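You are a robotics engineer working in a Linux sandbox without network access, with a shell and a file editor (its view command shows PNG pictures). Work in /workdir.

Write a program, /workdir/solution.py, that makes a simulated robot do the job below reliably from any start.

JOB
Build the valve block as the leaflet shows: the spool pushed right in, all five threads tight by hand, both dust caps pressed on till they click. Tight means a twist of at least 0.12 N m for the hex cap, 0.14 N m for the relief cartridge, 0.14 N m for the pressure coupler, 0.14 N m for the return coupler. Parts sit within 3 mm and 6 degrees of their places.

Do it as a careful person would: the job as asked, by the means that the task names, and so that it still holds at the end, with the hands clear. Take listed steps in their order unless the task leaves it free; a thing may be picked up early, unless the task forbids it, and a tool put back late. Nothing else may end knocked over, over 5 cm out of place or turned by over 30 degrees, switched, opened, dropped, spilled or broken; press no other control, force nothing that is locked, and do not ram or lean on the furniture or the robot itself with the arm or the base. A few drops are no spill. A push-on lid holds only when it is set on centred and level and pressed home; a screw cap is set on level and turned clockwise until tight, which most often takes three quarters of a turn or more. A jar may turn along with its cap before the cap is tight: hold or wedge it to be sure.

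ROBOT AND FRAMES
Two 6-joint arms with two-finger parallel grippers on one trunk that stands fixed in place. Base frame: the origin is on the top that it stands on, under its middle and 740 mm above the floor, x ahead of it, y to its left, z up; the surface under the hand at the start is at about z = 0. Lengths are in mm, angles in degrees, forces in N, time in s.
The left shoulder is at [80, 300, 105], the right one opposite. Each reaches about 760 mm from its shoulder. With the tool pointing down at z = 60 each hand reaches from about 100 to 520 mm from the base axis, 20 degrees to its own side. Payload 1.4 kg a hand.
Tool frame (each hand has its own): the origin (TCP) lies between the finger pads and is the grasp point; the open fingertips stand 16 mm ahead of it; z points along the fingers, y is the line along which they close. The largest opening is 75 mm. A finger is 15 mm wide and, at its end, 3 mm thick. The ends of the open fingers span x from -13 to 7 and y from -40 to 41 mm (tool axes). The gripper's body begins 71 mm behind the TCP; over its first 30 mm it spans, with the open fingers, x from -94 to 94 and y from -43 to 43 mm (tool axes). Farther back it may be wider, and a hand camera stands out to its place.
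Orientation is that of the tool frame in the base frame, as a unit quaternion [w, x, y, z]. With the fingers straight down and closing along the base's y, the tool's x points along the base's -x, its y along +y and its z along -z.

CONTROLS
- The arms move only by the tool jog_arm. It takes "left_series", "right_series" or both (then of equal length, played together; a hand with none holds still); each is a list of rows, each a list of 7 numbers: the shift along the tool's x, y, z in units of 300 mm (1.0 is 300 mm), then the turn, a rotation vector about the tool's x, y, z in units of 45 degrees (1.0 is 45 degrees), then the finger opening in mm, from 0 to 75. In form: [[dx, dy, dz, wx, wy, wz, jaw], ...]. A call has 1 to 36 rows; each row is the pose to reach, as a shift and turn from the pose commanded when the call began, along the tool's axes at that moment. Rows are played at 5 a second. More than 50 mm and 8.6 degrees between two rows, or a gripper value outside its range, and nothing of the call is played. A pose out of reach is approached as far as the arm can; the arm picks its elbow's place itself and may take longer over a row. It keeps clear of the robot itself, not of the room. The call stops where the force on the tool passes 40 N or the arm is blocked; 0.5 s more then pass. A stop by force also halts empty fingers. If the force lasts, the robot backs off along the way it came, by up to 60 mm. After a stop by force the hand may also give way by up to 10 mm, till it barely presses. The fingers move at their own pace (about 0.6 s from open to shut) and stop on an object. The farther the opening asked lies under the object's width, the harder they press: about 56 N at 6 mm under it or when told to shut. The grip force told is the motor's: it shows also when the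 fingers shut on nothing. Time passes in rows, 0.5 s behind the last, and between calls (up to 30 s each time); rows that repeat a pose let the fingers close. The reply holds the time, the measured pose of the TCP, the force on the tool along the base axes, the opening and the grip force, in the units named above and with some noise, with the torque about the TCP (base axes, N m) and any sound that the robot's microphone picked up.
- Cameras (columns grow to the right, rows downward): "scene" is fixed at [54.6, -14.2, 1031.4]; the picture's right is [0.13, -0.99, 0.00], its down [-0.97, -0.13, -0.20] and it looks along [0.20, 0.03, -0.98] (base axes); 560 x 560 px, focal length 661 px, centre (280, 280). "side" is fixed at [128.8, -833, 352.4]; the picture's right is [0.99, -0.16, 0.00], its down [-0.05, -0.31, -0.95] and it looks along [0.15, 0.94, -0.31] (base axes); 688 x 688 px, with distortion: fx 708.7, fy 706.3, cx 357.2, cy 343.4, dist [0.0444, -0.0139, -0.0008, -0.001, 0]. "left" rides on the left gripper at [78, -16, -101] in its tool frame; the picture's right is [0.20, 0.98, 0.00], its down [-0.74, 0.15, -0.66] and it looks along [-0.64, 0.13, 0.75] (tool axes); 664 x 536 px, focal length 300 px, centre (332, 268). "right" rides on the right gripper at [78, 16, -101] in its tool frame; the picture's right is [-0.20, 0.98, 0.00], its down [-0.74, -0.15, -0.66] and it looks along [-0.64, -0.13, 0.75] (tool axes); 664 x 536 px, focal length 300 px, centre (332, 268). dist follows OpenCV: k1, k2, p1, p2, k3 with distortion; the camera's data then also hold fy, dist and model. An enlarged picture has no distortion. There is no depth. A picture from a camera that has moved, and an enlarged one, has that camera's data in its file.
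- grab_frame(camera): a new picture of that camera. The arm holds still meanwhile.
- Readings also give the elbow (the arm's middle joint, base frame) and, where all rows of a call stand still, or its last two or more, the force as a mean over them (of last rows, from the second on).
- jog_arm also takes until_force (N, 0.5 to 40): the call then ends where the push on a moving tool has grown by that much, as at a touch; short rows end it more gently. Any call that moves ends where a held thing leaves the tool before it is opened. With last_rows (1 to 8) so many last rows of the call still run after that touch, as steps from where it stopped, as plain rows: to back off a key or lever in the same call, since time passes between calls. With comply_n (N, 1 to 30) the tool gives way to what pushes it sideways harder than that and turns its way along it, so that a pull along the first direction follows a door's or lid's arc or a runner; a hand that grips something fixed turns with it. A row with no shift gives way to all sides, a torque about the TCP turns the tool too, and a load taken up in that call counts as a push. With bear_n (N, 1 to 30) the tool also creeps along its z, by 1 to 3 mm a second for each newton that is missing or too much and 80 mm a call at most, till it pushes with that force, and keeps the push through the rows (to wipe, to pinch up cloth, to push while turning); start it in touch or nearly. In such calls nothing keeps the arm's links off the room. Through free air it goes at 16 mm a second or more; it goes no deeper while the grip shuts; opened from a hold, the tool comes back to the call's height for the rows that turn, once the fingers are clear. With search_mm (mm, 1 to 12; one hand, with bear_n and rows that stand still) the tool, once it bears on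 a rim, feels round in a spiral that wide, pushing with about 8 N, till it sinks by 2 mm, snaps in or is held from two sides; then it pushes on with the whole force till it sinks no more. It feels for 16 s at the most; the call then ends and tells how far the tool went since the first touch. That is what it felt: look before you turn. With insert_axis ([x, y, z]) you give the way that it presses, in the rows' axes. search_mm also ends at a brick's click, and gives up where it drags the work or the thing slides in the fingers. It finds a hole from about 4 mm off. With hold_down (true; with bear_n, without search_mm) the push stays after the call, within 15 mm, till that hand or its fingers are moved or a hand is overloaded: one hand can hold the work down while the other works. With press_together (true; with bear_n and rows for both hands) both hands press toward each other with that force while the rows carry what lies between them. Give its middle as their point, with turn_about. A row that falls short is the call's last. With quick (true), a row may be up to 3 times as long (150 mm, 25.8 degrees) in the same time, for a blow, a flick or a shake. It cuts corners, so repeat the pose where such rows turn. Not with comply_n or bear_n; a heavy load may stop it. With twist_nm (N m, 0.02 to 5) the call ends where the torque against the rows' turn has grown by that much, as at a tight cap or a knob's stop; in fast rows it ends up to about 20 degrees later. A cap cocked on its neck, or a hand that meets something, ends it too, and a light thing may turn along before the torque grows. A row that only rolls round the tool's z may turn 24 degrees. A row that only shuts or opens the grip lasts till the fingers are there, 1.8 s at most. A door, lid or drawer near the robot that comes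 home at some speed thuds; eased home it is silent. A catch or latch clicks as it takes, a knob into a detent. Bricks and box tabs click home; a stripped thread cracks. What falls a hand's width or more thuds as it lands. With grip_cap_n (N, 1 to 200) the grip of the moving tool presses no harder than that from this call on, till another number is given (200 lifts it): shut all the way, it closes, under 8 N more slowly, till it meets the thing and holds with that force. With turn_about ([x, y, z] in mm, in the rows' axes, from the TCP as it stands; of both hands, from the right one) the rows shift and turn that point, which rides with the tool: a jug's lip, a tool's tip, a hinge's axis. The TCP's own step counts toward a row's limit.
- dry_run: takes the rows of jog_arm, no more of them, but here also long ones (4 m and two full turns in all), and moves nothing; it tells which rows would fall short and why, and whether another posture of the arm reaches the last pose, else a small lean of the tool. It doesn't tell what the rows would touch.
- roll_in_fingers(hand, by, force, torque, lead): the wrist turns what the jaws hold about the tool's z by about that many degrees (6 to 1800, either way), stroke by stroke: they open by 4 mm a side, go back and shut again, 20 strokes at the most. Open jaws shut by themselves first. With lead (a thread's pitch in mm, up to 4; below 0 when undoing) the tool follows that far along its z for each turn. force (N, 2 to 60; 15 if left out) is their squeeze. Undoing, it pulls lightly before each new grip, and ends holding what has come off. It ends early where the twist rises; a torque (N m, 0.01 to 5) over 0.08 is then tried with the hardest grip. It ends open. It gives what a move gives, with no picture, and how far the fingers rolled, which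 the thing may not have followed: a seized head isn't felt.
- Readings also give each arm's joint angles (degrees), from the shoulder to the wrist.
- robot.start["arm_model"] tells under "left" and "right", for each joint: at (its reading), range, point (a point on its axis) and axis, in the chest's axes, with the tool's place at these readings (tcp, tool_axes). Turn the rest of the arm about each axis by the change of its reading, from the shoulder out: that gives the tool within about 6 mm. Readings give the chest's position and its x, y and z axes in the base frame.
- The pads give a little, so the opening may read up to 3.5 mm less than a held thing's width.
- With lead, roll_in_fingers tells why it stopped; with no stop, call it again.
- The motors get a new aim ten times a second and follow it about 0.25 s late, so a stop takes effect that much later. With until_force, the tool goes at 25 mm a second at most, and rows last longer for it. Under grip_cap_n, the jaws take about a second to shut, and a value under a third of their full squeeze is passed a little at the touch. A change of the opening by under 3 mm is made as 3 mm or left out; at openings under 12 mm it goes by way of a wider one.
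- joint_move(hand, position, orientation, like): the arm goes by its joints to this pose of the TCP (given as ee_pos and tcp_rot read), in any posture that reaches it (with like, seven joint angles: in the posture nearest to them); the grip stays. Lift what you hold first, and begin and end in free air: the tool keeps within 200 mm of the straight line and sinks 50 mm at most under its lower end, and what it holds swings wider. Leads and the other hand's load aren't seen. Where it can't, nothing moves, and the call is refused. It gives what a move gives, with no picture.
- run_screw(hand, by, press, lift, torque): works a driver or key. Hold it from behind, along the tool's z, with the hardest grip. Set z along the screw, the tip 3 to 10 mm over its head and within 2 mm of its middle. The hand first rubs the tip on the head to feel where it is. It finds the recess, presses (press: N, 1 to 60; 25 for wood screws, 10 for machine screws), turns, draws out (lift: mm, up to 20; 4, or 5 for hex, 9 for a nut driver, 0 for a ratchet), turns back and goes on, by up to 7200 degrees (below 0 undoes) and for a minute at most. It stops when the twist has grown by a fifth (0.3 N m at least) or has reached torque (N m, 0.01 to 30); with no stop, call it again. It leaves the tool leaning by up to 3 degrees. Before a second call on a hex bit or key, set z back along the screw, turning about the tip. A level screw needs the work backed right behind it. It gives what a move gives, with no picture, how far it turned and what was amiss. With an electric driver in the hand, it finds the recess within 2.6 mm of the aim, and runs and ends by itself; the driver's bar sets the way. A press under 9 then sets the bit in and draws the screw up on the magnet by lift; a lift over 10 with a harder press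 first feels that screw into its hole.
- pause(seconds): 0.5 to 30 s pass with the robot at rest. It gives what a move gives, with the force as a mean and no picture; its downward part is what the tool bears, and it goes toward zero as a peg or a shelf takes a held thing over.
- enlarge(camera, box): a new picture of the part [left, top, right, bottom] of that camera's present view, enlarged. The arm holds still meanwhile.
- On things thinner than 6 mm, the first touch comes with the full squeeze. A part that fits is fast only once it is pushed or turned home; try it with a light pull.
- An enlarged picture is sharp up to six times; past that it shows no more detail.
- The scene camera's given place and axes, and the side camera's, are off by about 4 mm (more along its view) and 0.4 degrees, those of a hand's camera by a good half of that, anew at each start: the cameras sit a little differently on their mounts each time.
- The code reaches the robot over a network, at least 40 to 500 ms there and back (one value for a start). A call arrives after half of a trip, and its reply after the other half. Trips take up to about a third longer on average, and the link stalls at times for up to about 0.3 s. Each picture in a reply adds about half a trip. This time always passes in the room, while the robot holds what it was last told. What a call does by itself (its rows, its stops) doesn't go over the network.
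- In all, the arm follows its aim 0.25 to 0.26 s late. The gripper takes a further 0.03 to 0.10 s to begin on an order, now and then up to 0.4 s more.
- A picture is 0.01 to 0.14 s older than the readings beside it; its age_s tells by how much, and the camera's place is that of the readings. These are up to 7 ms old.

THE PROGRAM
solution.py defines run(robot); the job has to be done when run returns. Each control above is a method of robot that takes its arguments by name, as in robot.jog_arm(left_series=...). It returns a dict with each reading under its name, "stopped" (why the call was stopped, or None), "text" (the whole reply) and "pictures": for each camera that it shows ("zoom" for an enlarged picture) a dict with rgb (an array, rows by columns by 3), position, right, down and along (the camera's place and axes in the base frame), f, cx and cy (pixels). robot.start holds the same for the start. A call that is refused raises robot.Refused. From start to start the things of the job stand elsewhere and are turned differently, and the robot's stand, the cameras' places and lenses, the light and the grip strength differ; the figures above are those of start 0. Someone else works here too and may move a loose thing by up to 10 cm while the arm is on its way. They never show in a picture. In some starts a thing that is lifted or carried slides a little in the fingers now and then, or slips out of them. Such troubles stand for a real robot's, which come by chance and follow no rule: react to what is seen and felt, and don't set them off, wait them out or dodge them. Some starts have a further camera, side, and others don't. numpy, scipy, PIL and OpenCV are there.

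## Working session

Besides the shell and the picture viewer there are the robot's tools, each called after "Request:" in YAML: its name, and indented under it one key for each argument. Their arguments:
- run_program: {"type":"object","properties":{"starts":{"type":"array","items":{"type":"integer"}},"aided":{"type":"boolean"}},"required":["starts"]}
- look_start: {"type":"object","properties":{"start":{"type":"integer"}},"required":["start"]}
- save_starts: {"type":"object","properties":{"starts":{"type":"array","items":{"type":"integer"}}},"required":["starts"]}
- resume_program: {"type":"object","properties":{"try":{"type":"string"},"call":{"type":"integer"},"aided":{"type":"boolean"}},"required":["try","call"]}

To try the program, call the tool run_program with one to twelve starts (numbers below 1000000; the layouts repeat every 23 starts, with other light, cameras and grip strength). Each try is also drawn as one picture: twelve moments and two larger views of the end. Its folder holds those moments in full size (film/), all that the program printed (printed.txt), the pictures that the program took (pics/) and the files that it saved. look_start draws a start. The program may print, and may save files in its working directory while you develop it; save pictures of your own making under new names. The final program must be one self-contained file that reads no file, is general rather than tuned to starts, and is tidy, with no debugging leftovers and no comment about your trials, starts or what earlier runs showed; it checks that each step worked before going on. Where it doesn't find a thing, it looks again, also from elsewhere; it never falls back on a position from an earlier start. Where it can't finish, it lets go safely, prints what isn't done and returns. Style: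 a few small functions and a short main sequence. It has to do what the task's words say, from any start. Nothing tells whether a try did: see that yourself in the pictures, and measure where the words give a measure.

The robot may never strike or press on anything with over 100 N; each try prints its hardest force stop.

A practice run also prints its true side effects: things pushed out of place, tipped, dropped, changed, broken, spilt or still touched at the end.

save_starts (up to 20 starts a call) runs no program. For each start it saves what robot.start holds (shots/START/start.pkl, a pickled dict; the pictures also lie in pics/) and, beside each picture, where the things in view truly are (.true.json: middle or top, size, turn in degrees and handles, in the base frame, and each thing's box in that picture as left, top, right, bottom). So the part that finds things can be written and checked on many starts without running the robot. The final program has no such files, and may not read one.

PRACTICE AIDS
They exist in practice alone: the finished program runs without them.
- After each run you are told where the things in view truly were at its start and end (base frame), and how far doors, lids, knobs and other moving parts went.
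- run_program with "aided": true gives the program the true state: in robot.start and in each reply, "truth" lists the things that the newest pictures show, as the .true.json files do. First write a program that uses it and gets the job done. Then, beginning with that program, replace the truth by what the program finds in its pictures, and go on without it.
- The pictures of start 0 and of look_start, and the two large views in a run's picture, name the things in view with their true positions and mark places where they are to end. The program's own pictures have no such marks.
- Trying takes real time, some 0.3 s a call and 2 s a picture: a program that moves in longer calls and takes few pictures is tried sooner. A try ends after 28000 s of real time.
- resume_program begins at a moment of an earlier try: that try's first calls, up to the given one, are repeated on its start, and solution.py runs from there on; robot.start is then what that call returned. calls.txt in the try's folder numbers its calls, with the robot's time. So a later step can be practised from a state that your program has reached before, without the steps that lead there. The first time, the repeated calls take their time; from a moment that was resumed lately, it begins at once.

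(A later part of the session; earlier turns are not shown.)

```bash
cd /workdir && wc -l src/*.py && cat src/a_geometry.py src/a_things.py src/b_picture.py src/c_kinematics.py
```

```text
   91 src/a_geometry.py
   14 src/a_things.py
   70 src/b_picture.py
   75 src/c_kinematics.py
  212 src/d_arm.py
  136 src/e_shapes.py
  107 src/f_block.py
  146 src/g_parts.py
  247 src/h_bench.py
  109 src/i_plan.py
  360 src/j_job.py
   42 src/z_dev.py
 1609 total
import collections
import contextlib
import functools
import itertools

import cv2
import numpy as np
from scipy.optimize import least_squares
from scipy.spatial import ConvexHull
from scipy.spatial.transform import Rotation

X, Y, Z = np.eye(3)
RANDOM = np.random.default_rng(0)


class Setback(Exception):
    """A step did not work out and has to be looked at again."""


# ---------------------------------------------------------------- geometry (mm, degrees)

def pose(shift=(0, 0, 0), turn=(0, 0, 0)):
    """4x4 poses from shifts and rotation vectors; both may be stacks."""
    turn = np.radians(turn)
    angle = np.linalg.norm(turn, axis=-1)[..., None, None] / np.pi
    skew = np.cross(np.eye(3), turn[..., None, :])
    out = np.zeros(np.broadcast_shapes(np.shape(shift), turn.shape)[:-1] + (4, 4))
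    out[..., :3, :3] = np.eye(3) + np.sinc(angle) * skew + np.sinc(angle / 2) ** 2 / 2 * skew @ skew
    out[..., :3, 3] = shift
    out[..., 3, 3] = 1
    return out


def spin(axis, angles):
    return pose(turn=np.multiply.outer(angles, axis))


def inv(a):
    return np.linalg.inv(a)


def twist(a):
    """Shift and rotation vector of a pose, or of each in a list."""
    return np.concatenate([a[..., :3, 3], Rotation.from_matrix(a[..., :3, :3]).as_rotvec(degrees=True)], -1)


def carry(a, points):
    """Points (n, 3) given in the frames a, in the frame that a is given in."""
    return points @ np.swapaxes(a[..., :3, :3], -1, -2) + a[..., None, :3, 3]


def norm(v):
    return np.linalg.norm(v, axis=-1)


def unit(v):
    return v / (norm(v)[..., None] + 1e-9)


def between(a, b, n):
    """n poses on the straight way from a (left out) to b."""
    share = np.arange(1, n + 1)[:, None] / n
    out = pose(turn=share * twist(b @ inv(a))[3:]) @ a
    out[:, :3, 3] = a[:3, 3] + share * (b[:3, 3] - a[:3, 3])
    return out


def align(a, b):
    """The pose a, moved onto b's origin and swung the shortest way onto its z axis."""
    cross = np.cross(a[:3, 2], b[:3, 2])
    swing = unit(cross) * np.degrees(np.arctan2(norm(cross), a[:3, 2] @ b[:3, 2]))
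    return pose(b[:3, 3], swing) @ pose(-a[:3, 3]) @ a


def solid(place, size, rounding=0.0):
    """A box about the frame's origin, with its upright edges rounded."""
    return inv(place), np.array(size) / 2, rounding


def distance(points, solids):
    """Signed distance from points (..., 3) to the nearest of the solids."""
    nearest = np.full(points.shape[:-1], 1e3)
    for to_local, half, rounding in solids:
        p = np.abs(points @ to_local[:3, :3].T + to_local[:3, 3]) - half
        x, y, z = p[..., 0] + rounding, p[..., 1] + rounding, p[..., 2]
        side = np.hypot(np.maximum(x, 0), np.maximum(y, 0)) + np.minimum(np.maximum(x, y), 0) - rounding
        gap = np.hypot(np.maximum(side, 0), np.maximum(z, 0)) + np.minimum(np.maximum(side, z), 0)
        nearest = np.minimum(nearest, gap)
    return nearest


# ---------------------------------------------------------------- the block and its station

# The block's frame: on the bench under its middle, x toward the spool's bore, y toward the ports P and T.
BLOCK = np.array([150.0, 96.0, 60.0])
PORTS = {"CV1": (-52, -28, 8.8), "CV2": (-2, -28, 8.8), "RV": (50, -28, 10.8), "P": (-30, 29, 7.8), "T": (30, 29, 9.8)}
BORE = pose((75, 0, 38), Y * 90)  # the mouth of the spool's bore, z outward
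RINGS = {"P": 15.75, "T": 17.75}  # radius of the red and of the blue ring
# The block, its nest, the racks and the spool's cradle: middle, size, and the level at which a part rests there.
FIXTURES = [((0, 0), BLOCK, 60), ((0, 0), (184, 130, 8), 8), ((0, 0), (166, 112, 19), 8), ((-195, 0), (106, 150, 18), 9),
            ((-305, 25), (48, 48, 16), 16), ((247, 50), (176, 56, 18), 18), ((234, -50), (83, 36, 22), 11)]
STORES = [((0, 450), (1400, 220, 115), 0), ((-900, 100), (340, 900, 115), 0), ((900, 100), (340, 900, 115), 0)]  # cartons
LEAFLET, LEAN = np.array([420, 0, 292]), spin(X, -25)


# ---------------------------------------------------------------- pictures

class Picture:
    """An image and the camera that took it."""

    def __init__(self, data, camera=None, screens=()):
        self.rgb, self.screens = data["rgb"].astype(np.float32), screens
        self.size = np.array(self.rgb.shape[1::-1])
        self.focal = np.array([data["f"], data.get("fy", data["f"])])
        self.centre = np.array([data["cx"], data["cy"]]) - 0.5
        self.camera = pose(data["position"]) if camera is None else camera
        if camera is None:
            self.camera[:3, :3] = Rotation.from_matrix(np.c_[data["right"], data["down"], data["along"]]).as_matrix()

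    def project(self, points):
        local = (points - self.camera[:3, 3]) @ self.camera[:3, :3]
        return local[..., :2] / np.maximum(local[..., 2:], 1e-3) * self.focal + self.centre

    def shows(self, pixels, border=2):
        return ((pixels > border) & (pixels < self.size - 1 - border)).all(-1)

    def hides(self, points):
        """Which points lie behind one of the screens: convex bodies, given by their planes."""
        eye, hidden = self.camera[:3, 3], np.zeros(len(points), bool)
        for planes in self.screens:
            start, rate = planes[:, :3] @ eye + planes[:, 3] - 0.7, (points - eye) @ planes[:, :3].T
            cross = -start / np.where(rate == 0, 1e-9, rate)
            hidden |= np.where(rate < 0, cross, 0).max(1) < np.where(rate >= 0, cross, 1).min(1)
        return hidden

    def box(self, point, width):
        """The part of this view that holds so many mm about a point."""
        depth = (point - self.camera[:3, 3]) @ self.camera[:3, 2]
        half = self.size / 2 * np.clip(width * self.focal[1] / max(depth, 1) / self.size[1], 1 / 6, 1)
        middle = np.clip(self.project(point), half, self.size - half)
        return np.clip(np.r_[middle - half, middle + half].round(), 0, np.tile(self.size, 2)).astype(int).tolist()


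def sample(image, pixels):
    """Interpolates an image at pixels (..., 2)."""
    flat = np.clip(pixels, -1, 5000).reshape(-1, 2).astype(np.float32)
    rows = np.resize(flat, (len(flat) // 1024 + 1, 1024, 2))
    values = cv2.remap(image, rows, None, cv2.INTER_LINEAR, borderMode=cv2.BORDER_REPLICATE)
    return values.reshape(-1, *image.shape[2:])[:len(flat)].reshape(pixels.shape[:-1] + image.shape[2:])


def blur(image, sigma):
    return cv2.GaussianBlur(image, (0, 0), sigma)


def peak(profiles):
    """Place (between samples) and height of the highest point in each row; height 0 at the row's ends."""
    best = profiles[:, 1:-1].argmax(1) + 1
    before, top, after = (profiles[np.arange(len(best)), best + k] for k in (-1, 0, 1))
    place = best + np.clip((before - after) / (before - 2 * top + after - 1e-6) / 2, -0.5, 0.5)
    return place, top * (top >= np.maximum(before, after))


def crosswise(picture, points, tangents):
    """Pixels of points on curves, and the unit normals of these curves in the picture."""
    pixels = picture.project(points)
    return pixels, unit(picture.project(points + 0.05 * tangents) - pixels)[..., ::-1] * [-1, 1]


def pull(picture, place, points, normals):
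    """How many pixels points of a thing move along their normals for each twist of its frame."""
    moved = picture.project(carry(place @ pose(np.eye(6)[:, :3] * 0.01, np.eye(6)[:, 3:] * 0.01), points))
    return ((moved - picture.project(carry(place, points))) * normals).sum(-1).T / 0.01


# ---------------------------------------------------------------- the arm's build

JOINTS = [0, 1, 3, 4, 5, 6]  # places of the six joints among the seven readings
AXES = np.array([Z, Y, Y, Y, X, Z])
LINKS = np.array([[0, 0, 0], [20, 0, 104.8], [0, 0, 264.1], [-60.2, 0, 244.9], [0, 0, 74], [0, 0, 0]])
TOOL = pose((44, 0, 166.25))
MASSES = [(1, 1.5, (0, 0, 132)), (2, 1.0, (-50, 0, 122)), (3, 0.5, (-30, 0, 50)), (5, 1.3, (0, 0, 55))]
FRICTION = np.array([0.25, 0.55, 0.5, 0.33, 0.33, 0.33])  # degrees by which a joint trails its aim
BACKLASH = np.array([0.17, 0, 0, 0, 0.07, 0.05])
STIFFNESS = np.array([1.4, 1.4, 1.4, 0.17, 0.17, 0.17])  # N m a degree
BODY_CORNERS = np.array(list(itertools.product((-100, 9), (-65, 65), (-200, -56))))
TIP = 16  # the fingertips' lead on the TCP


def chain(q):
    """Frames of the six links and the tool, on the arm's foot, for joint angles (..., 6)."""
    steps = pose(LINKS, AXES * q[..., None])
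    frames = list(itertools.accumulate(np.moveaxis(steps, -3, 0), np.matmul))
    return np.stack(frames + [frames[-1] @ TOOL], -3)


def unchain(tool):
    """Joint angles that put the tool at these poses; NaN where it is out of reach."""
    wrist = (tool @ inv(TOOL))[..., :3, 3]
    yaw = np.arctan2(wrist[..., 1], wrist[..., 0])
    r = spin(Z, -np.degrees(yaw)) @ tool
    pitch = np.arctan2(r[..., 0, 2], r[..., 2, 2]) % (2 * np.pi)
    out = norm(wrist[..., :2]) - LINKS[1, 0] - LINKS[4, 2] * np.sin(pitch)
    up = wrist[..., 2] - LINKS[1, 2] - LINKS[4, 2] * np.cos(pitch)
    upper, fore = norm(LINKS[2:4])
    cosine = (out ** 2 + up ** 2 - upper ** 2 - fore ** 2) / (2 * upper * fore)
    bend = np.arccos(np.where(np.abs(cosine) < 0.995, cosine, np.nan))
    shoulder = np.arctan2(out, up) - np.arctan2(fore * np.sin(bend), upper + fore * np.cos(bend))
    elbow = bend - np.arctan2(LINKS[3, 0], LINKS[3, 2])
    sway, roll = -np.arcsin(np.clip(r[..., 1, 2], -1, 1)), np.arctan2(r[..., 1, 0], r[..., 1, 1])
    return np.degrees(np.stack([yaw, shoulder, elbow, pitch - shoulder - elbow, sway, roll], -1))


def leverage(frames, point):
    """Axes of the joints, and how far a point on the tool moves for a radian of each."""
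    axes = (frames[..., :6, :3, :3] @ AXES[..., None])[..., 0]
    return axes, np.cross(axes, point[..., None, :] - frames[..., :6, :3, 3])


def own_weight(q):
    """Torque of the arm's weight on each joint, N m."""
    frames, torque = chain(q), 0
    for link, mass, middle in MASSES:
        moves = leverage(frames, carry(frames[..., link, :, :], np.array([middle]))[..., 0, :])[1]
        torque = torque - 0.00981 * mass * moves[..., 2] * (np.arange(6) <= link)
    return torque


def finger_outline(opening):
    """Points on the surface of both fingers, in the tool's frame."""
    # per station along the finger: z, heel's x, thickness
    stations = [(16, -6, 2), (12, -9, 4), (6, -14, 5), (0, -19, 6.5), (-8, -26, 8), (-18, -38, 11),
                (-30, -56, 15), (-42, -74, 19), (-55, -98, 22)]
    points = [(x, side * (opening / 2 + y), z) for z, heel, thick in stations for side in (-1, 1)
              for x, y in ((6.5, 0), (6.5, thick), (heel / 2 + 3, thick), (heel, 0), (heel, thick * 0.6))]
    return np.array(points)


def body_balls(side):
    """Balls (link, middle, radius) that cover the arm behind the fingers; link 6 is the tool."""
    balls = [(6, (x, y, -73), 17) for x in (-88, -60, -30, -2) for y in (-40, -14, 14, 40)]
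    balls += [(6, (-44, 0, z), 33) for z in (-105, -135, -165)]
    balls += [(6, (88, side * 18, -112), 18), (6, (50, side * 12, -118), 9), (6, (15, side * 7, -121), 9)]
    balls += [(3, (-70, 0, 72), 42), (3, (-40, 0, 72), 38), (3, (0, 0, 35), 38)]
    balls += [(2, (-60, 0, z), 38) for z in (245, 195, 145, 95, 45)]
    balls += [(1, (0, 0, z), 42) for z in (264, 210, 160, 110, 60)]
    balls += [(0, (20, 0, 105), 42), (0, (0, 0, 65), 42), (0, (0, 0, 25), 44)]
    return [np.array(column) for column in zip(*balls)]
```

```bash
cd /workdir && cat src/d_arm.py src/e_shapes.py
```

```text
# ---------------------------------------------------------------- one arm

# What a calibration finds: joint offsets, sag per N m, the foot's pose and the camera's seat.
ERROR_MEAN = np.r_[np.zeros(6), 0, 0.04, 0.08, 0.2, 0.6, 0, 0, 0, 0, 0, -0.4, 0, np.zeros(6)]
ERROR_SPREAD = np.r_[[2.5] * 6, 1e-3, 0.03, 0.08, 0.2, 0.5, 1e-3, 20, 20, 20, 0.6, 0.6, 1e-3, [2.5] * 3, [0.25] * 3]


class Arm:
    """Moves one arm by its calibrated model, and keeps track of what it was last told."""

    def __init__(self, robot, name):
        self.robot, self.name = robot, name
        self.side = 1 if name == "right" else -1
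        self.signs = np.array([self.side, 1, 1, 1, self.side, self.side])
        model = robot.start["arm_model"][name]
        self.foot = pose(model["point"][0] * (X + Y))
        self.limits = np.sort([self.angles(ends) for ends in np.transpose(model["range"])], 0)
        self.balls = body_balls(self.side)
        self.prior = np.array([ERROR_MEAN, ERROR_SPREAD])
        self.errors, self.fix, self.sightings = ERROR_MEAN, np.eye(4), []
        self.part, self.hold = None, None  # what it holds, and that part's pose in the tool's frame
        self.opening, self.joints, self.clicked = 75.0, self.angles(model["at"]), False
        self.read(robot.start)
        self.mount = inv(self.read_pose(self.q)) @ Picture(robot.start["pictures"][name]).camera
        self.resync()

    def angles(self, readings):
        return (np.array(readings)[JOINTS] - [0, 0, 0, 0, 90, 0]) * self.signs

    def read_pose(self, q):
        return self.foot @ chain(q)[..., 6, :, :]

    def read(self, reply):
        """Takes in a reply; the TCP's place sharpens the coarser joint readings."""
        self.reply = reply
        q = self.angles(reply[self.name + "_joint angles"])
        frames = self.foot @ chain(q)
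        moves = np.radians(leverage(frames, frames[6, :3, 3])[1])
        miss = reply[self.name + "_ee_pos"] - frames[6, :3, 3]
        self.q = q + moves @ np.linalg.solve(moves.T @ moves + 8 * np.eye(3), miss)
        self.joints = np.clip(self.joints, self.q - BACKLASH, self.q + BACKLASH)
        self.width = reply[self.name + "_opening"]
        self.clicked |= any("heard" in line and "snap" in line for line in reply["text"].splitlines())

    def resync(self):
        """Tells the arm to stay where it is, so that its aim is known again."""
        self.aim, self.strained = np.clip(self.q, self.limits[0] + 1, self.limits[1] - 1), np.zeros(6)
        tool = self.read_pose(self.aim)
        x, y, z, w = Rotation.from_matrix(tool[:3, :3]).as_quat().tolist()
        with contextlib.suppress(self.robot.Refused):
            self.read(self.robot.joint_move(hand=self.name, position=tool[:3, 3].tolist(), orientation=[w, x, y, z],
                                            like=self.reply[self.name + "_joint angles"]))
            return #dbg
        log("!! resync refused", self.q) #dbg

    def frames(self, q, errors=None):
        """Where the links truly are at these readings."""
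        errors = self.errors if errors is None else errors
        foot = self.foot @ pose(errors[12:15], errors[15:18])
        return foot @ chain(q + errors[:6] + errors[6:12] * own_weight(q))

    def ball_middles(self, frames):
        links, middles, _ = self.balls
        return carry(frames[..., links, :, :], middles[:, None])[..., 0, :]

    def screens(self):
        """The fingers and the gripper's body, as they stand in the camera's way."""
        fingers = finger_outline(self.width + 1)
        bodies = fingers[fingers[:, 1] > 0], fingers[fingers[:, 1] < 0], BODY_CORNERS
        return [ConvexHull(carry(self.tool(), corners)).equations for corners in bodies]

    def seat(self, errors=None):
        """The camera's pose in the tool's frame."""
        errors = self.errors if errors is None else errors
        return pose(errors[18:21], errors[21:24]) @ self.mount

    def tool(self):
        return self.fix @ self.frames(self.joints)[6]

    def holds(self):
        """Whether the fingers stand as far apart as they do on its part."""
        return self.part is not None and -4 < self.width - self.part.shape.girth < 6

    def load(self):
        """Points on the part that it holds, in the tool's frame."""
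        return carry(self.hold, self.part.shape.hull[::3]) if self.part else np.zeros((0, 3))

    def solve(self, tools):
        """Readings at which the tool truly has these poses."""
        foot = self.fix @ self.foot @ pose(self.errors[12:15], self.errors[15:18])
        q = unchain(inv(foot) @ tools) - self.errors[:6]
        return q - self.errors[6:12] * own_weight(q)

    def learn(self, block, seen, info):
        """Refits the model to one more picture, in which the block at its known place seemed to be at seen."""
        top = pose(BLOCK * Z)
        doubt = inv(info + 1e-3 * np.eye(6)) + np.diag([0.35] * 3 + [0.12] * 3) ** 2
        self.sightings.append((self.joints, inv(seen @ top) @ self.tool() @ self.seat(), np.linalg.cholesky(inv(doubt)).T))
        q, cameras, weights = map(np.array, zip(*self.sightings))

        def misses(errors):
            off = twist(cameras @ inv(self.frames(q, errors)[:, 6] @ self.seat(errors)) @ block @ top)
            off = (weights @ off[..., None]).ravel()
            return np.r_[off / (1 + (off / 3) ** 2) ** 0.25, (errors - self.prior[0]) / self.prior[1]]

        self.errors = least_squares(misses, self.errors, x_scale=self.prior[1], max_nfev=12).x
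        self.fix = np.eye(4)

    def leeway(self, q):
        """Degrees to the nearest joint stop, or to where the wrist comes over the arm's foot; negative out of reach."""
        outward = LINKS[1, 0] + carry(spin(Y, q[..., 1:4].cumsum(-1)), LINKS[2:5, None])[..., 0].sum((-1, -2))
        stops = np.minimum(q - self.limits[0], self.limits[1] - q).min(-1)
        return np.nan_to_num(np.minimum(stops, (outward - 55) / 4), nan=-99)

    def lag(self):
        """By how many degrees a joint trails its aim at most, the lead for a push left aside."""
        return (np.abs(self.aim - self.q) - np.abs(self.strained)).max()

    def send(self, aims, opening=None, **options):
        """Plays joint aims, one a row. Tells whether twist_nm ended them; any other stop is a setback."""
        self.opening = self.opening if opening is None else float(np.clip(opening, 0, 75))
        ends = np.vstack([self.aim, aims])
        steps = twist(inv(self.read_pose(ends[:-1])) @ self.read_pose(ends[1:]))
        splits = np.max([norm(steps[:, :3]) / 45, norm(steps[:, 3:]) / 8, np.abs(np.diff(ends, axis=0)).max(1) / 8], 0).astype(int) + 1
        aims = np.vstack([np.linspace(a, b, n + 1)[1:] for a, b, n in zip(ends, aims, splits)])
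        for first in range(0, len(aims), 36):
            part = aims[first:first + 36]
            steps = inv(self.read_pose(self.aim)) @ self.read_pose(part)
            rows = [[*row, self.opening] for row in (twist(steps) / ([300] * 3 + [45] * 3)).tolist()]
            try:
                self.read(self.robot.jog_arm(**{self.name + "_series": rows}, **options))
                self.aim, stop = part[-1], self.reply["stopped"]
                if not stop and self.lag() > 2.5:
                    log("!! lag", self.aim, self.q, self.strained) #dbg
                    self.read(self.robot.pause(seconds=1))
            except self.robot.Refused as refusal:
                stop = str(refusal)
                log("!! refused", stop, self.aim, self.q, ends[:3]) #dbg
            if stop or "heard" in self.reply["text"]: log("    stop:", str(stop)[:150], [l for l in self.reply["text"].splitlines() if "heard" in l]) #dbg
            if not stop and self.lag() > 4: log("!! short", self.aim, self.q, self.strained, self.reply["text"][:300].replace("\n", "|")) #dbg
            if stop or self.lag() > 8:
                self.resync()
                if stop and "torque" in stop:
                    return True
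                raise Setback(f"the {self.name} arm was stopped: {stop or 'it fell short'}")
        return False

    def follow(self, path, opening=None, push=np.zeros(3), **options):
        """Goes through these postures, aiming ahead of each joint by its friction.

        A push (N) at the TCP, or a load, takes a further lead, as the joints are springs."""
        if self.leeway(np.array(path)).min() < min(self.leeway(self.joints), 0) - 1:
            raise Setback(f"the {self.name} arm can't go that way")
        push = push + (self.part.shape.weight * Z if self.part else 0)
        aims, last, lead = [], self.joints, self.aim - self.strained - self.joints
        for q in path:
            lead = np.clip(lead + 4 * (q - last), -FRICTION - BACKLASH, FRICTION + BACKLASH)
            aims.append(q + lead)
            last = q
        frames = self.frames(np.array(path))
        strained = leverage(frames, frames[:, 6, :3, 3])[1] @ push / 1000 / STIFFNESS
        share = np.minimum(np.arange(1, len(path) + 1) / min(len(path), 3), 1)[:, None]
        aims, self.strained = aims + share * strained + (1 - share) * self.strained, strained[-1]
        return self.send(aims, opening, **options)

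    def glide(self, tool, step=20.0, opening=None):
        """Moves the tool in a straight line, by so many mm a row."""
        now = self.tool()
        way = twist(inv(now) @ tool)
        self.follow(self.solve(between(now, tool, int(max(norm(way[:3]) / step, norm(way[3:]) / 6)) + 1)), opening)

    def rise(self, height=35.0):
        """Goes straight up, by that much or as far as it can."""
        path = self.solve(pose(np.arange(1, height // 5 + 1)[:, None] * 5 * Z) @ self.tool())
        self.follow([self.joints, *path[np.minimum.accumulate(self.leeway(path)) > 0]])

    def settle(self, tool, within, point=np.zeros(3), weights=1):
        """Creeps up on a pose till a point on the tool is that near to its place, or comes no nearer."""
        goal, gaps = self.solve(tool), [np.inf] * 3
        for _ in range(8):
            now = carry(self.tool(), point[None])[0]
            way = carry(tool, point[None])[0] - now
            gaps.append(norm(way * weights))
            if gaps[-1] < within or np.ptp(gaps[-4:]) < 0.3 or np.isnan(goal).any():
                break
            moves = np.radians(leverage(self.frames(self.joints), now)[1])
            wrist = (goal - self.joints)[3:] * (np.abs(goal - self.joints)[3:] > 0.25)
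            miss = np.r_[np.linalg.lstsq(moves[:3].T, way - wrist @ moves[3:], rcond=1e-2)[0], wrist]
            sign = np.sign(miss)
            lead = np.clip(sign * (self.aim - self.strained - self.q), 0.8 * FRICTION, 2 * FRICTION) + BACKLASH
            self.send([np.where(np.abs(miss) > 0.035, self.joints + self.strained + miss + sign * lead, self.aim)])
        log("    settle", np.array(gaps[3:])) #dbg

    def grip(self, opening, force=200):
        self.send([self.aim], opening, grip_cap_n=force)

    def let_go(self, opening):
        """Eases off, then opens the fingers."""
        self.follow([self.joints])
        self.part = None
        self.grip(opening)

    def look(self, point=None, width=None):
        """A picture from the hand; with a point, so many mm about it, enlarged."""
        camera = self.tool() @ self.seat()
        if point is None:
            return Picture(self.robot.grab_frame(camera=self.name)["pictures"][self.name], camera, self.screens())
        whole = Picture(self.robot.start["pictures"][self.name], camera)
        reply = self.robot.enlarge(camera=self.name, box=whole.box(point, width))
        return Picture(reply["pictures"]["zoom"], camera, self.screens())


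# ---------------------------------------------------------------- the parts' shapes

STEEL, BLACK, BRASS, YELLOW, RED, BLUE = range(6)
ROUND, HEX = 0, 1


class Shape:
    """A turned part, standing on its frame's origin as it does in the block."""

    def __init__(self, name, rests, waist, usual, *sections):
        """rests: the tilts at which it can lie. waist: how low the fingertips come on it. usual: how well it matches.

        Sections, from the foot up: length, radius (to the flats), finish, form, bevels below and above."""
        self.name, self.rests, self.waist, self.usual, rows, z = name, rests, waist, usual, [], 0
        for length, radius, finish, form, below, above in sections:
            ends = (z + 1e-3, radius - below), (z + below + 2e-3, radius), (z + length - above - 1e-3, radius)
            rows += [(*end, finish, form) for end in ends + ((z + length, radius - above),)]
            z += length
        self.z, self.r, self.finish, self.form = np.array(rows).T
        self.length, self.widest = z, (self.r * (1 + 0.155 * self.form)).max()
        self.girth, self.flats = 2 * self.radius(waist + 5, 30), np.interp(waist + 5, self.z, self.form) > 0.5
        self.weight = 1.9e-4 * np.diff(self.z) @ self.r[1:] ** 2 if self.finish.max() < RED else 0
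        self.hull = self.surface(self.z[:, None], np.arange(0, 360, 30)).reshape(-1, 3)
        self.hull = self.hull[ConvexHull(self.hull).vertices]

    def middle(self, place):
        return place[..., :3, 3] + place[..., :3, 2] * self.length / 2

    def radius(self, z, angle, flats=None):
        """Flats face the frame's y axis."""
        corner = 1 / np.cos(np.radians(angle % 60 - 30)) - 1
        return (np.interp(z, self.z, self.r, -1, -1) if flats is None else flats) * (1 + np.interp(z, self.z, self.form) * corner)

    def surface(self, z, angle, flats=None):
        r = self.radius(z, angle, flats)
        return np.stack([r * np.cos(np.radians(angle)), r * np.sin(np.radians(angle)), z + 0 * r], -1)

    def in_sight(self, points, eye):
        """Which of its points the part doesn't hide itself."""
        rays = points[:, None] + np.geomspace(0.7, 50, 22)[:, None] * unit(eye - points)[:, None]
        angles = np.degrees(np.arctan2(rays[..., 1], rays[..., 0]))
        return (norm(rays[..., :2]) > self.radius(rays[..., 2], angles) - 0.05).all(1)

    def edges(self, eye):
        """Points and tangents of the rims and outlines that show from there."""
        rims = self.z[np.r_[True, np.hypot(np.diff(self.z), np.diff(self.r)) > 0.3]][:, None]
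        angles = np.arange(5, 360, 10)
        points = [self.surface(rims, angles)]
        tangents = [self.surface(rims, angles + 5) - self.surface(rims, angles - 5)]
        z = np.arange(0.6, self.length, 0.8)
        z = z[np.abs(z[:, None] - self.z).min(1) > 0.25]
        hexagon = np.interp(z, self.z, self.form) > 0.5
        touch = np.arccos(np.minimum(self.radius(z[~hexagon], 30) / (norm(eye[:2]) + 1e-6), 1))[:, None] * [-1, 1]
        for heights, angles in (z[~hexagon], np.degrees(np.arctan2(eye[1], eye[0]) + touch)), (z[hexagon], np.arange(6) * 60):
            points.append(self.surface(heights[:, None], angles))
            tangents.append(8 * (self.surface(heights[:, None] + 0.1, angles) - points[-1]))
        points, tangents = (np.vstack([v.reshape(-1, 3) for v in lists]) for lists in (points, tangents))
        shown = self.in_sight(points, eye)
        return points[shown], tangents[shown]

    @functools.lru_cache(4000)
    def aspect(self, *sight):
        """How it looks from afar: edges and their tangents, its skin and the finishes there, and points just outside."""
        view = np.linalg.svd([sight])[2][::-1].T
        points, tangents = self.edges(250 * unit(np.array(sight)) + self.length / 2 * Z)
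        apart = np.unique((points @ view[:, :2] / 1.2).round() @ (1000, 1), return_index=True)[1]
        z, r = np.r_[0, self.z, self.length], np.r_[0, self.r, 0]
        way = np.r_[0, np.hypot(np.diff(z), np.diff(r)).cumsum()]
        z, r = (np.interp(np.arange(0.5, way[-1]), way, v)[:, None] for v in (z.clip(self.z[0]), r))
        skin = self.surface(z, np.arange(0, 360, 6), r).reshape(-1, 3)
        skin = skin[np.argsort(-skin @ sight)]
        cells = (skin @ view[:, :2] / 1.6).round().astype(int) + 80
        skin = skin[np.unique(cells @ (1000, 1), return_index=True)[1]]
        mask = np.zeros((160, 160), np.uint8)
        mask[tuple(cells.T)] = 1
        around = (np.argwhere(cv2.dilate(mask, None) > mask) - 80) * 1.6
        around = np.insert(around, 2, (skin @ view[:, 2]).mean(), 1) @ view.T
        return points[apart], tangents[apart], skin, self.finish[np.searchsorted(self.z, skin[:, 2] - 1e-4)].astype(int), around

    def resting(self, tilt, yaw):
        """Its pose on the plane z = 0, with its middle over the origin."""
        place = spin(Z, yaw) @ spin(X, tilt) @ pose(-self.length / 2 * Z)
        return pose(-carry(place, self.hull)[:, 2].min() * Z) @ place


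POPPET = Shape("poppet", (0, 90, 180), 7, 0.44, (5.8, 7.55, STEEL, ROUND, 3.4, 0), (1, 7.55, BLACK, ROUND, 0, 0),
               (6, 7.55, STEEL, ROUND, 0, 0), (1, 7.55, BLACK, ROUND, 0, 0), (4.2, 7.55, STEEL, ROUND, 0, 0.6))
SPRING = Shape("spring", (0, 90, 30), 6, 0.4, (0.01, 5, BRASS, ROUND, 0, 0), *[(3, 6.8, BRASS, ROUND, 0, 0)] * 5,
               (0.01, 5, BRASS, ROUND, 0, 0))
HEX_CAP = Shape("hex cap", (0, 64, 180), 11, 0.6, (9, 7.4, BLACK, ROUND, 1, 0), (10, 11, BLACK, HEX, 1, 1))
CARTRIDGE = Shape("relief cartridge", (90,), 43, 0.52, (4, 8.4, STEEL, ROUND, 1, 0), (2.2, 8.9, BLACK, ROUND, 0, 0),
                  (5.8, 8.4, STEEL, ROUND, 0, 0), (8, 9.3, STEEL, ROUND, 0, 0), (14, 13, STEEL, HEX, 1, 0.7),
                  (14, 9, STEEL, ROUND, 0, 0), (10, 9.5, YELLOW, ROUND, 0, 1.5))
PRESSURE = Shape("pressure coupler", (90,), 31.5, 0.36, (10, 6.4, STEEL, ROUND, 1, 0), (12, 12, STEEL, HEX, 1, 1),
                 (7, 11, STEEL, ROUND, 0, 1), (6, 8, STEEL, ROUND, 0, 0), (2.5, 8, BLACK, ROUND, 0, 0),
                 (6.5, 8, STEEL, ROUND, 0, 1.5))
RETURN = Shape("return coupler", (90,), 40, 0.6, (10, 8.4, BRASS, ROUND, 1, 0), (12, 13.5, BRASS, HEX, 1.2, 0.6),
               (17, 12, BRASS, ROUND, 0, 0), (15, 14.4, BRASS, ROUND, 0.6, 0.6), (0.01, 9, BRASS, ROUND, 0, 0))
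SPOOL = Shape("spool", (90,), 87, 0.5, (14, 7, STEEL, ROUND, 1, 0),
              *[(6, 4.7, STEEL, ROUND, 0, 0), (12, 7, STEEL, ROUND, 0, 0)] * 2,
              (6, 4.7, STEEL, ROUND, 0, 0), (14, 7, STEEL, ROUND, 0, 0), (4, 10, STEEL, ROUND, 0, 0.5),
              (10, 5, STEEL, ROUND, 0, 0), (22, 12, BLACK, ROUND, 2, 2))
RED_CAP = Shape("red dust cap", (0, 90, 180), 7, 0.55, (0.01, 8.5, RED, ROUND, 0, 0), (18, 11.9, RED, ROUND, 0, 1))
BLUE_CAP = Shape("blue dust cap", (0, 61, 180), 12, 0.44, (10, 7.5, BLUE, ROUND, 1, 0), (12, 12.9, BLUE, ROUND, 0, 1))
SHAPES = POPPET, SPRING, HEX_CAP, CARTRIDGE, PRESSURE, RETURN, SPOOL, RED_CAP, BLUE_CAP


class Part:
    """A part as it was last seen: how well it matched as a whole (score), and how well its edges were met."""

    def __init__(self, shape, place, score=1):
        self.shape, self.place, self.score = shape, place, score
        self.met, self.fitted, self.tries = 1, False, 0

    def trust(self):
        """How surely it is there: about 1 if seen clearly, and less for each vain try to take it."""
        return self.met * np.sqrt(max(self.score, 0)) / self.shape.usual * 0.75 ** self.tries

    def middle(self):
        return self.shape.middle(self.place)

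    def screen(self):
        return ConvexHull(carry(self.place, self.shape.hull)).equations

    def solid(self):
        radius, length = self.shape.widest, self.shape.length
        return solid(self.place @ pose(length / 2 * Z), (2 * radius, 2 * radius, length), radius)

    def covers(self, other):
        """Whether, seen from above, the other's middle lies on it."""
        return distance(other.middle() * (X + Y) + self.middle() * Z, [self.solid()]) < 4

    def overlaps(self, other):
        return self.covers(other) or other.covers(self)
```

```bash
cd /workdir && cat src/f_block.py src/g_parts.py
```

```text
# ---------------------------------------------------------------- seeing the block

def block_edges(eye):
    """Edges on the block that face the eye: points, tangents (brighter on their right), channel, chamfer's foot."""
    edges = []
    angles = np.linspace(0, 2 * np.pi, 40, endpoint=False)
    ring = np.c_[np.cos(angles), np.sin(angles), 0 * angles]
    for x, y, radius in PORTS.values():
        edges.append((ring * radius + (x, y, BLOCK[2]), ring, 0, -0.8 * (ring + Z)))
    for channel, (port, radius) in enumerate(RINGS.items(), 1):
        middle = (*PORTS[port][:2], BLOCK[2])
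        edges += [(ring * (radius + side * 1.25) + middle, -side * ring, channel, 0 * ring) for side in (-1, 1)]
    for out, along in ((X, Y), (-X, Y), (Y, X), (-Y, X)):
        points = (out / 2 + np.linspace(-0.46, 0.46, 40)[:, None] * along + Z) * BLOCK - 0.5 * out
        edges.append((points, np.tile(-out, (40, 1)), 0, np.tile(0.5 * (out - Z), (40, 1))))
    edges = [(points, np.cross(Z, normals), channel, feet) for points, normals, channel, feet in edges]
    if unit(eye - BORE[:3, 3])[0] > 0.6:
        turn = BORE[:3, :3].T
        edges += [(carry(BORE, 8.3 * ring), np.cross(Z, ring) @ turn, 0, -0.8 * (ring + Z) @ turn)] * 2
    points, tangents, channels, feet = zip(*edges)
    return np.vstack(points), np.vstack(tangents), np.repeat(channels, 40), np.vstack(feet)


def block_channels(rgb):
    """Brightness, redness and blueness."""
    return np.stack([rgb.min(-1), rgb[..., 0] - rgb[..., 1], rgb[..., 2] - rgb[..., 0]], -1)


def fit_block(picture, block, spread):
    """Fits the block's pose to a picture, from a guess that is good to about spread (mm, degrees).

    Returns the pose, the information on its twist, and the share of the edges in view that were met."""
    points, tangents, channels, feet = block_edges((inv(block) @ picture.camera)[:3, 3])
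    image = block_channels(blur(picture.rgb, 0.7))
    prior, guess = np.repeat(spread, 3) ** -2.0, block @ pose(BLOCK * Z)
    top, points = guess, points - BLOCK * Z
    scale = picture.focal[0] / norm(top[:3, 3] - picture.camera[:3, 3])
    for reach in np.maximum(np.geomspace(min(2.5 * spread[0], 6) * scale, 0.8 * scale, 7), 2):
        pixels, across = crosswise(picture, carry(top, points), tangents @ top[:3, :3].T)
        steps = np.arange(-reach - 1, reach + 1.1, 0.5)
        values = sample(image, pixels[:, None] + steps[:, None] * across[:, None])[np.arange(len(points)), :, channels]
        place, height = peak(values[:, 2:] - values[:, :-2])
        miss = steps[1] + place / 2
        to_foot = ((picture.project(carry(top, points + feet)) - pixels) * across).sum(1)
        miss = np.where(np.abs(miss - to_foot) < np.abs(miss), miss - to_foot, miss)
        in_view = picture.shows(pixels, reach) & ~picture.hides(carry(top, points))
        slopes, noise, step = pull(picture, top, points, across), max(reach / 6, 0.3), np.zeros(6)
        for _ in range(5):
            weights = in_view * (height > 4) / (noise ** 2 + (miss - slopes @ step) ** 2) / 10
            info = slopes.T * weights @ slopes
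            step = np.linalg.solve(info + np.diag(prior), slopes.T @ (weights * miss) - prior * twist(inv(guess) @ top))
        top = top @ pose(step[:3], step[3:])
    met = in_view & (height > 4) & (np.abs(miss - slopes @ step) < 2 * noise)
    return top @ pose(-BLOCK * Z), info, met.sum() / max(in_view.sum(), 150)


def spot_block(picture, around, span, turns):
    """Searches a square of the bench for the block's top. Returns its match (0 to 1) and pose."""
    cell = 2.0
    axis = np.arange(-span, span + 1, cell)
    grid = np.stack(np.meshgrid(axis, axis, [BLOCK[2]]), -1)[:, :, 0]
    pixels = picture.project(carry(around, grid))
    rgb = sample(blur(picture.rgb, 0.8), pixels)
    plan = block_channels(rgb) / (blur(rgb.mean(-1), 6)[..., None] + 30)
    plan = (plan - blur(plan, 3)) * picture.shows(pixels)[..., None]
    best = (0, around)
    for turn in turns:
        local = carry(spin(Z, -turn), np.stack(np.meshgrid(*[np.arange(-90, 91, cell)] * 2, [0]), -1)[:, :, 0])[..., :2]
        pattern = (np.abs(local) < BLOCK[:2] / 2).all(-1)[..., None] * np.array([0.6, 0.1, -0.1])
        for x, y, radius in PORTS.values():
            pattern[norm(local - (x, y)) < radius, 0] = 0
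        for port, colour in zip(RINGS, ((0.2, 0.9, -0.9), (0.2, -0.1, 0.7))):
            pattern[np.abs(norm(local - PORTS[port][:2]) - RINGS[port]) < 1.5] = colour
        pattern = blur(pattern.astype(np.float32), 0.8)
        pattern -= blur(pattern, 3)
        mask = (np.abs(local) < BLOCK[:2] / 2 + 2).all(-1).astype(np.float32)
        energy = cv2.matchTemplate((blur(plan, 0.6) ** 2).sum(-1), mask, cv2.TM_CCORR) + 1
        pattern *= mask[..., None]
        match = cv2.matchTemplate(blur(plan, 0.6), pattern, cv2.TM_CCORR) / np.sqrt(energy * (pattern ** 2).sum())
        _, score, _, (col, row) = cv2.minMaxLoc(match)
        if score > best[0]:
            best = score, around @ pose((axis[col] + 90, axis[row] + 90, 0), Z * turn)
    return best


def spot_leaflet(pictures, block):
    """Finds the foot of the leaflet behind the block: a bright sheet with darker things around it."""
    share = np.linspace(-0.47, 0.47, 20)[:, None]
    sides = [((out / 2 + share * along + Z / 2) * LEAFLET, out) for out, along in ((X, Z), (-X, Z), (Z, X), (-Z, X))]
    images = [blur(np.log(picture.rgb[..., 0] + 20), 1.5) for picture in pictures]

    def contrast(feet, band):
        for picture, image in zip(pictures, images):
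            inner, outer = (picture.project(carry(feet @ LEAN, np.vstack([rim + way * out for rim, out in sides])))
                            for way in (-band, band))
            yield ((sample(image, inner) - sample(image, outer)).clip(-0.4, 0.4) * picture.shows(outer)).mean(1)

    best, spread = np.array([0, 200, 0]), np.array([80, 40, 10])
    for batches, band in (8, 12), (2, 8), (1, 5), (1, 4):
        tries = best + spread * RANDOM.normal(size=(1500 * batches, 3))
        feet = block @ pose(tries * (X + Y), tries * Z)
        score = np.concatenate([sum(contrast(batch, band)) for batch in np.split(feet, batches)])
        best, spread = tries[score.argmax()], spread / 3
    log("leaflet", best, score.max()) #dbg
    return feet[score.argmax()]


# ---------------------------------------------------------------- seeing the parts

def grain(image):
    """The direction of an image's edges as doubled angles; faint edges count nearly as much as strong ones."""
    slope = cv2.Sobel(image, cv2.CV_32F, 1, 0) + 1j * cv2.Sobel(image, cv2.CV_32F, 0, 1)
    energy = (np.abs(slope) ** 2).sum(-1)
    field = (slope ** 2).sum(-1) / (energy + 12 * np.quantile(energy, 0.3) + 1e-6)
    return np.dstack([field.real, field.imag]).astype(np.float32)


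def doubled(normals):
    return np.stack([normals[..., 0] ** 2 - normals[..., 1] ** 2, 2 * normals[..., 0] * normals[..., 1]], -1)


def outline(picture, shape, place):
    """Points and tangents, in its own frame, of a part's edges that show in a picture."""
    points, tangents = shape.edges((inv(place) @ picture.camera)[:3, 3])
    shown = picture.shows(picture.project(carry(place, points))) & ~picture.hides(carry(place, points))
    return points[shown], tangents[shown]


def agreement(picture, field, places, points, tangents):
    """How well (0 to 1) a part's edges at these places run with a picture's grain."""
    turned = tangents @ np.swapaxes(places[..., :3, :3], -1, -2)
    pixels, across = crosswise(picture, carry(places, points), turned)
    return np.maximum((sample(field, pixels) * doubled(across)).sum(-1), 0) @ norm(tangents) / max(norm(tangents).sum(), 40)


def fit_part(picture, shape, guess, spread, axes=np.eye(4), wide=False):
    """Fits a part's pose to a picture. spread: how far its middle may be off, as a twist in these axes.

    A wide fit starts from the best of many guesses. Returns the pose, and how well its edges are met."""
    middle, prior = pose(shape.middle(guess), twist(axes)[3:]), np.array(spread, float) ** -2
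    scale = picture.focal[0] / norm(middle[:3, 3] - picture.camera[:3, 3])
    image = blur(np.sqrt(picture.rgb), max(0.1 * scale, 0.8))
    field, steps = grain(image), np.linspace(-2, 2, 41)

    def refine(frame, inner):
        for reach in np.geomspace(1.5, 0.3, 6):
            place = frame @ inner
            points, tangents = outline(picture, shape, place)
            pixels, across = crosswise(picture, carry(place, points), tangents @ place[:3, :3].T)
            lines = pixels[:, None] + reach * scale * steps[:, None] * across[:, None]
            change = norm(sample(image, lines + across[:, None]) - sample(image, lines - across[:, None]))
            crest = np.pad((change[:, 1:-1] >= change[:, 2:]) & (change[:, 1:-1] >= change[:, :-2]), ((0, 0), (1, 1)))
            merit = crest * change ** 2 / (change ** 2 + 0.3 ** 2) * np.exp(-steps ** 2 / 2)
            slopes, misses = pull(picture, frame, carry(inner, points), across) / scale, reach * steps[merit.argmax(1)]
            step = np.zeros(6)
            for _ in range(5):
                weights = merit.max(1) / ((reach / 3) ** 2 + (misses - slopes @ step) ** 2) / 15
                step = np.linalg.solve(slopes.T * weights @ slopes + np.diag(prior),
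                                       slopes.T @ (weights * misses) - prior * twist(inv(middle) @ frame))
            frame = frame @ pose(step[:3], step[3:])
        met = agreement(picture, field, frame @ inner, *outline(picture, shape, frame @ inner))
        return met - 0.003 * prior @ twist(inv(middle) @ frame) ** 2, frame, inner

    fits = []
    for roll in (0, 20, 40) if wide and shape.form.any() else (0,):
        inner = inv(middle) @ guess @ spin(Z, roll)
        fits.append(refine(middle, inner))
        if wide:
            tries = RANDOM.normal(0, spread, (2000, 6))
            frames = middle @ pose(tries[:, :3], tries[:, 3:])
            edges = (some[::2] for some in outline(picture, shape, middle @ inner))
            merits = agreement(picture, blur(field, 0.3 * scale), frames @ inner, *edges)
            fits += [refine(frame, inner) for frame in frames[np.argsort(-merits)[:2]]]
    if wide:
        _, frame, inner = max(fits, key=lambda fit: fit[0])
        fits += [refine(pose(shift * unit(frame[:3, 3] - picture.camera[:3, 3])) @ frame, inner) for shift in (-4, 4)]
    met, frame, inner = max(fits, key=lambda fit: fit[0])
    return frame @ inner, met


def tints(rgb, usual):
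    """How well each pixel goes with each finish; usual is the bench's brightness."""
    red, green, blue = np.moveaxis(np.log(rgb + 10), -1, 0)
    redness, blueness = red - green, blue - green
    grey = np.exp(-(redness / 0.35) ** 2 - (blueness / 0.2) ** 2)
    dark = np.clip(1 - 3 * (green - np.log(usual + 10)), 0, 1)
    return np.dstack([grey, grey * dark, -5 * blueness - 0.75, -2.5 * blueness - 1, 3 * redness - 0.6, 5 * blueness - 0.5]).clip(0, 1)


class Overhead(Picture):
    """The surroundings of a point as the same camera would see them looking straight down, cell mm a pixel.

    Its maps tell how well each pixel goes with each finish, and with edges in eight directions."""

    def __init__(self, picture, point, span, cell):
        eye, axis = picture.camera[:3, 3], np.arange(-span, span, cell / 2)
        smooth = blur(picture.rgb, max(0.3 * cell * picture.focal[0] / norm(eye - point), 0.7))
        rgb = sample(smooth, picture.project(point + axis[:, None] * X - axis[:, None, None] * Y))
        cx, cy = (span + (eye - point)[:2] * (1, -1)) / cell + 0.5
        super().__init__({"rgb": rgb[::2, ::2], "f": (eye - point)[2] / cell, "cx": cx, "cy": cy}, pose(eye, X * 180))
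        edges = grain(np.sqrt(rgb)) @ doubled(spin(Z, np.arange(8) * 22.5)[:, :2, 0]).T
        maps = np.dstack([tints(rgb, np.median(picture.rgb[::8, ::8, 1])), np.maximum(edges, 0.35 * edges)])
        self.maps, self.cell = np.moveaxis(blur(maps.astype(np.float32), 0.8)[::2, ::2], -1, 0).copy(), cell

    def match(self, shape, place, reach=0):
        """The best match of a part within so many mm of a place, and where it lies; large parts count more."""
        n, sight = int(reach / self.cell), unit((self.camera[:3, 3] - shape.middle(place)) @ place[:3, :3])
        points, tangents, skin, finishes, around = shape.aspect(*(sight * (6 if n else 500)).round())
        windows = np.lib.stride_tricks.sliding_window_view(self.maps, (2 * n + 1,) * 2, (1, 2))

        def gather(points, channels):
            cols, rows = (self.project(carry(place, points)) - n).round().astype(int).clip(0, windows.shape[1] - 1).T
            return windows[channels, rows, cols]

        runs = (self.project(carry(place, points + tangents)) - self.project(carry(place, points))) * self.cell
        channels = 6 + (np.arctan2(runs[:, 0], -runs[:, 1]) / np.pi * 8).round().astype(int) % 8
        lengths = np.maximum(norm(runs), 1.1).astype(np.float32)
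        edges = np.tensordot(lengths, gather(points, channels), 1) / np.sqrt(150 * lengths.sum())
        rarity = 1 / (np.bincount(finishes)[finishes] + np.float32(15))
        inside = np.tensordot((rarity / rarity.sum()).astype(np.float32), gather(skin, finishes), 1)
        outside = gather(around, np.bincount(finishes).argmax()).mean(0)
        unusual = place[2, 2] < -0.9 or 0.8 < place[2, 2] < 0.93
        score = edges * inside * (1 - 0.8 * outside) * (0.8 if unusual else 1)
        row, col = np.unravel_index(score.argmax(), score.shape)
        return score.max(), pose(((col - n) * self.cell, (n - row) * self.cell, 0)) @ place


def guess_parts(picture, point, reach, cell):
    """Ways in which a part may rest near a point, the likeliest first."""
    plan, guesses = Overhead(picture, point + 10 * Z, reach + 60, cell), []
    for shape in SHAPES:
        rim = int((60 - shape.length / 2) / cell)
        if plan.maps[int(shape.finish.max()), rim:-rim, rim:-rim].max() > 0.4:
            for tilt in shape.rests:
                for yaw in np.arange(0, 360 if tilt % 180 else 60 if shape.flats else 1, 10 * cell):
                    guesses.append(Part(shape, *plan.match(shape, pose(point) @ shape.resting(tilt, yaw), reach)[::-1]))
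    return sorted(guesses, key=lambda part: -part.score)


def recognise(picture, point):
    """The part that a close picture shows at a point of its support."""
    rivals, fine = [], Overhead(picture, point + 10 * Z, 75, 0.5)
    for part in guess_parts(picture, point, 16, 1):
        alike = [other.place[:3, 2] @ part.place[:3, 2] for other in rivals if other.shape is part.shape]
        if len(rivals) < 9 and len(alike) < 6 and max(alike, default=0) < 0.9:
            rivals.append(part)
    for part in rivals:
        part.place, part.met = fit_part(picture, part.shape, part.place, (2, 2, 2, 4, 4, 6))
        part.score = fine.match(part.shape, part.place)[0]
    log("    rivals", [(p.shape.name[:4], int(np.degrees(np.arccos(p.place[2, 2]))), round(float(p.score), 2), round(float(p.trust()), 2)) for p in sorted(rivals, key=lambda p: -p.score)[:3]]) #dbg
    return max(rivals, key=lambda part: part.score, default=Part(POPPET, pose(point), 0))
```

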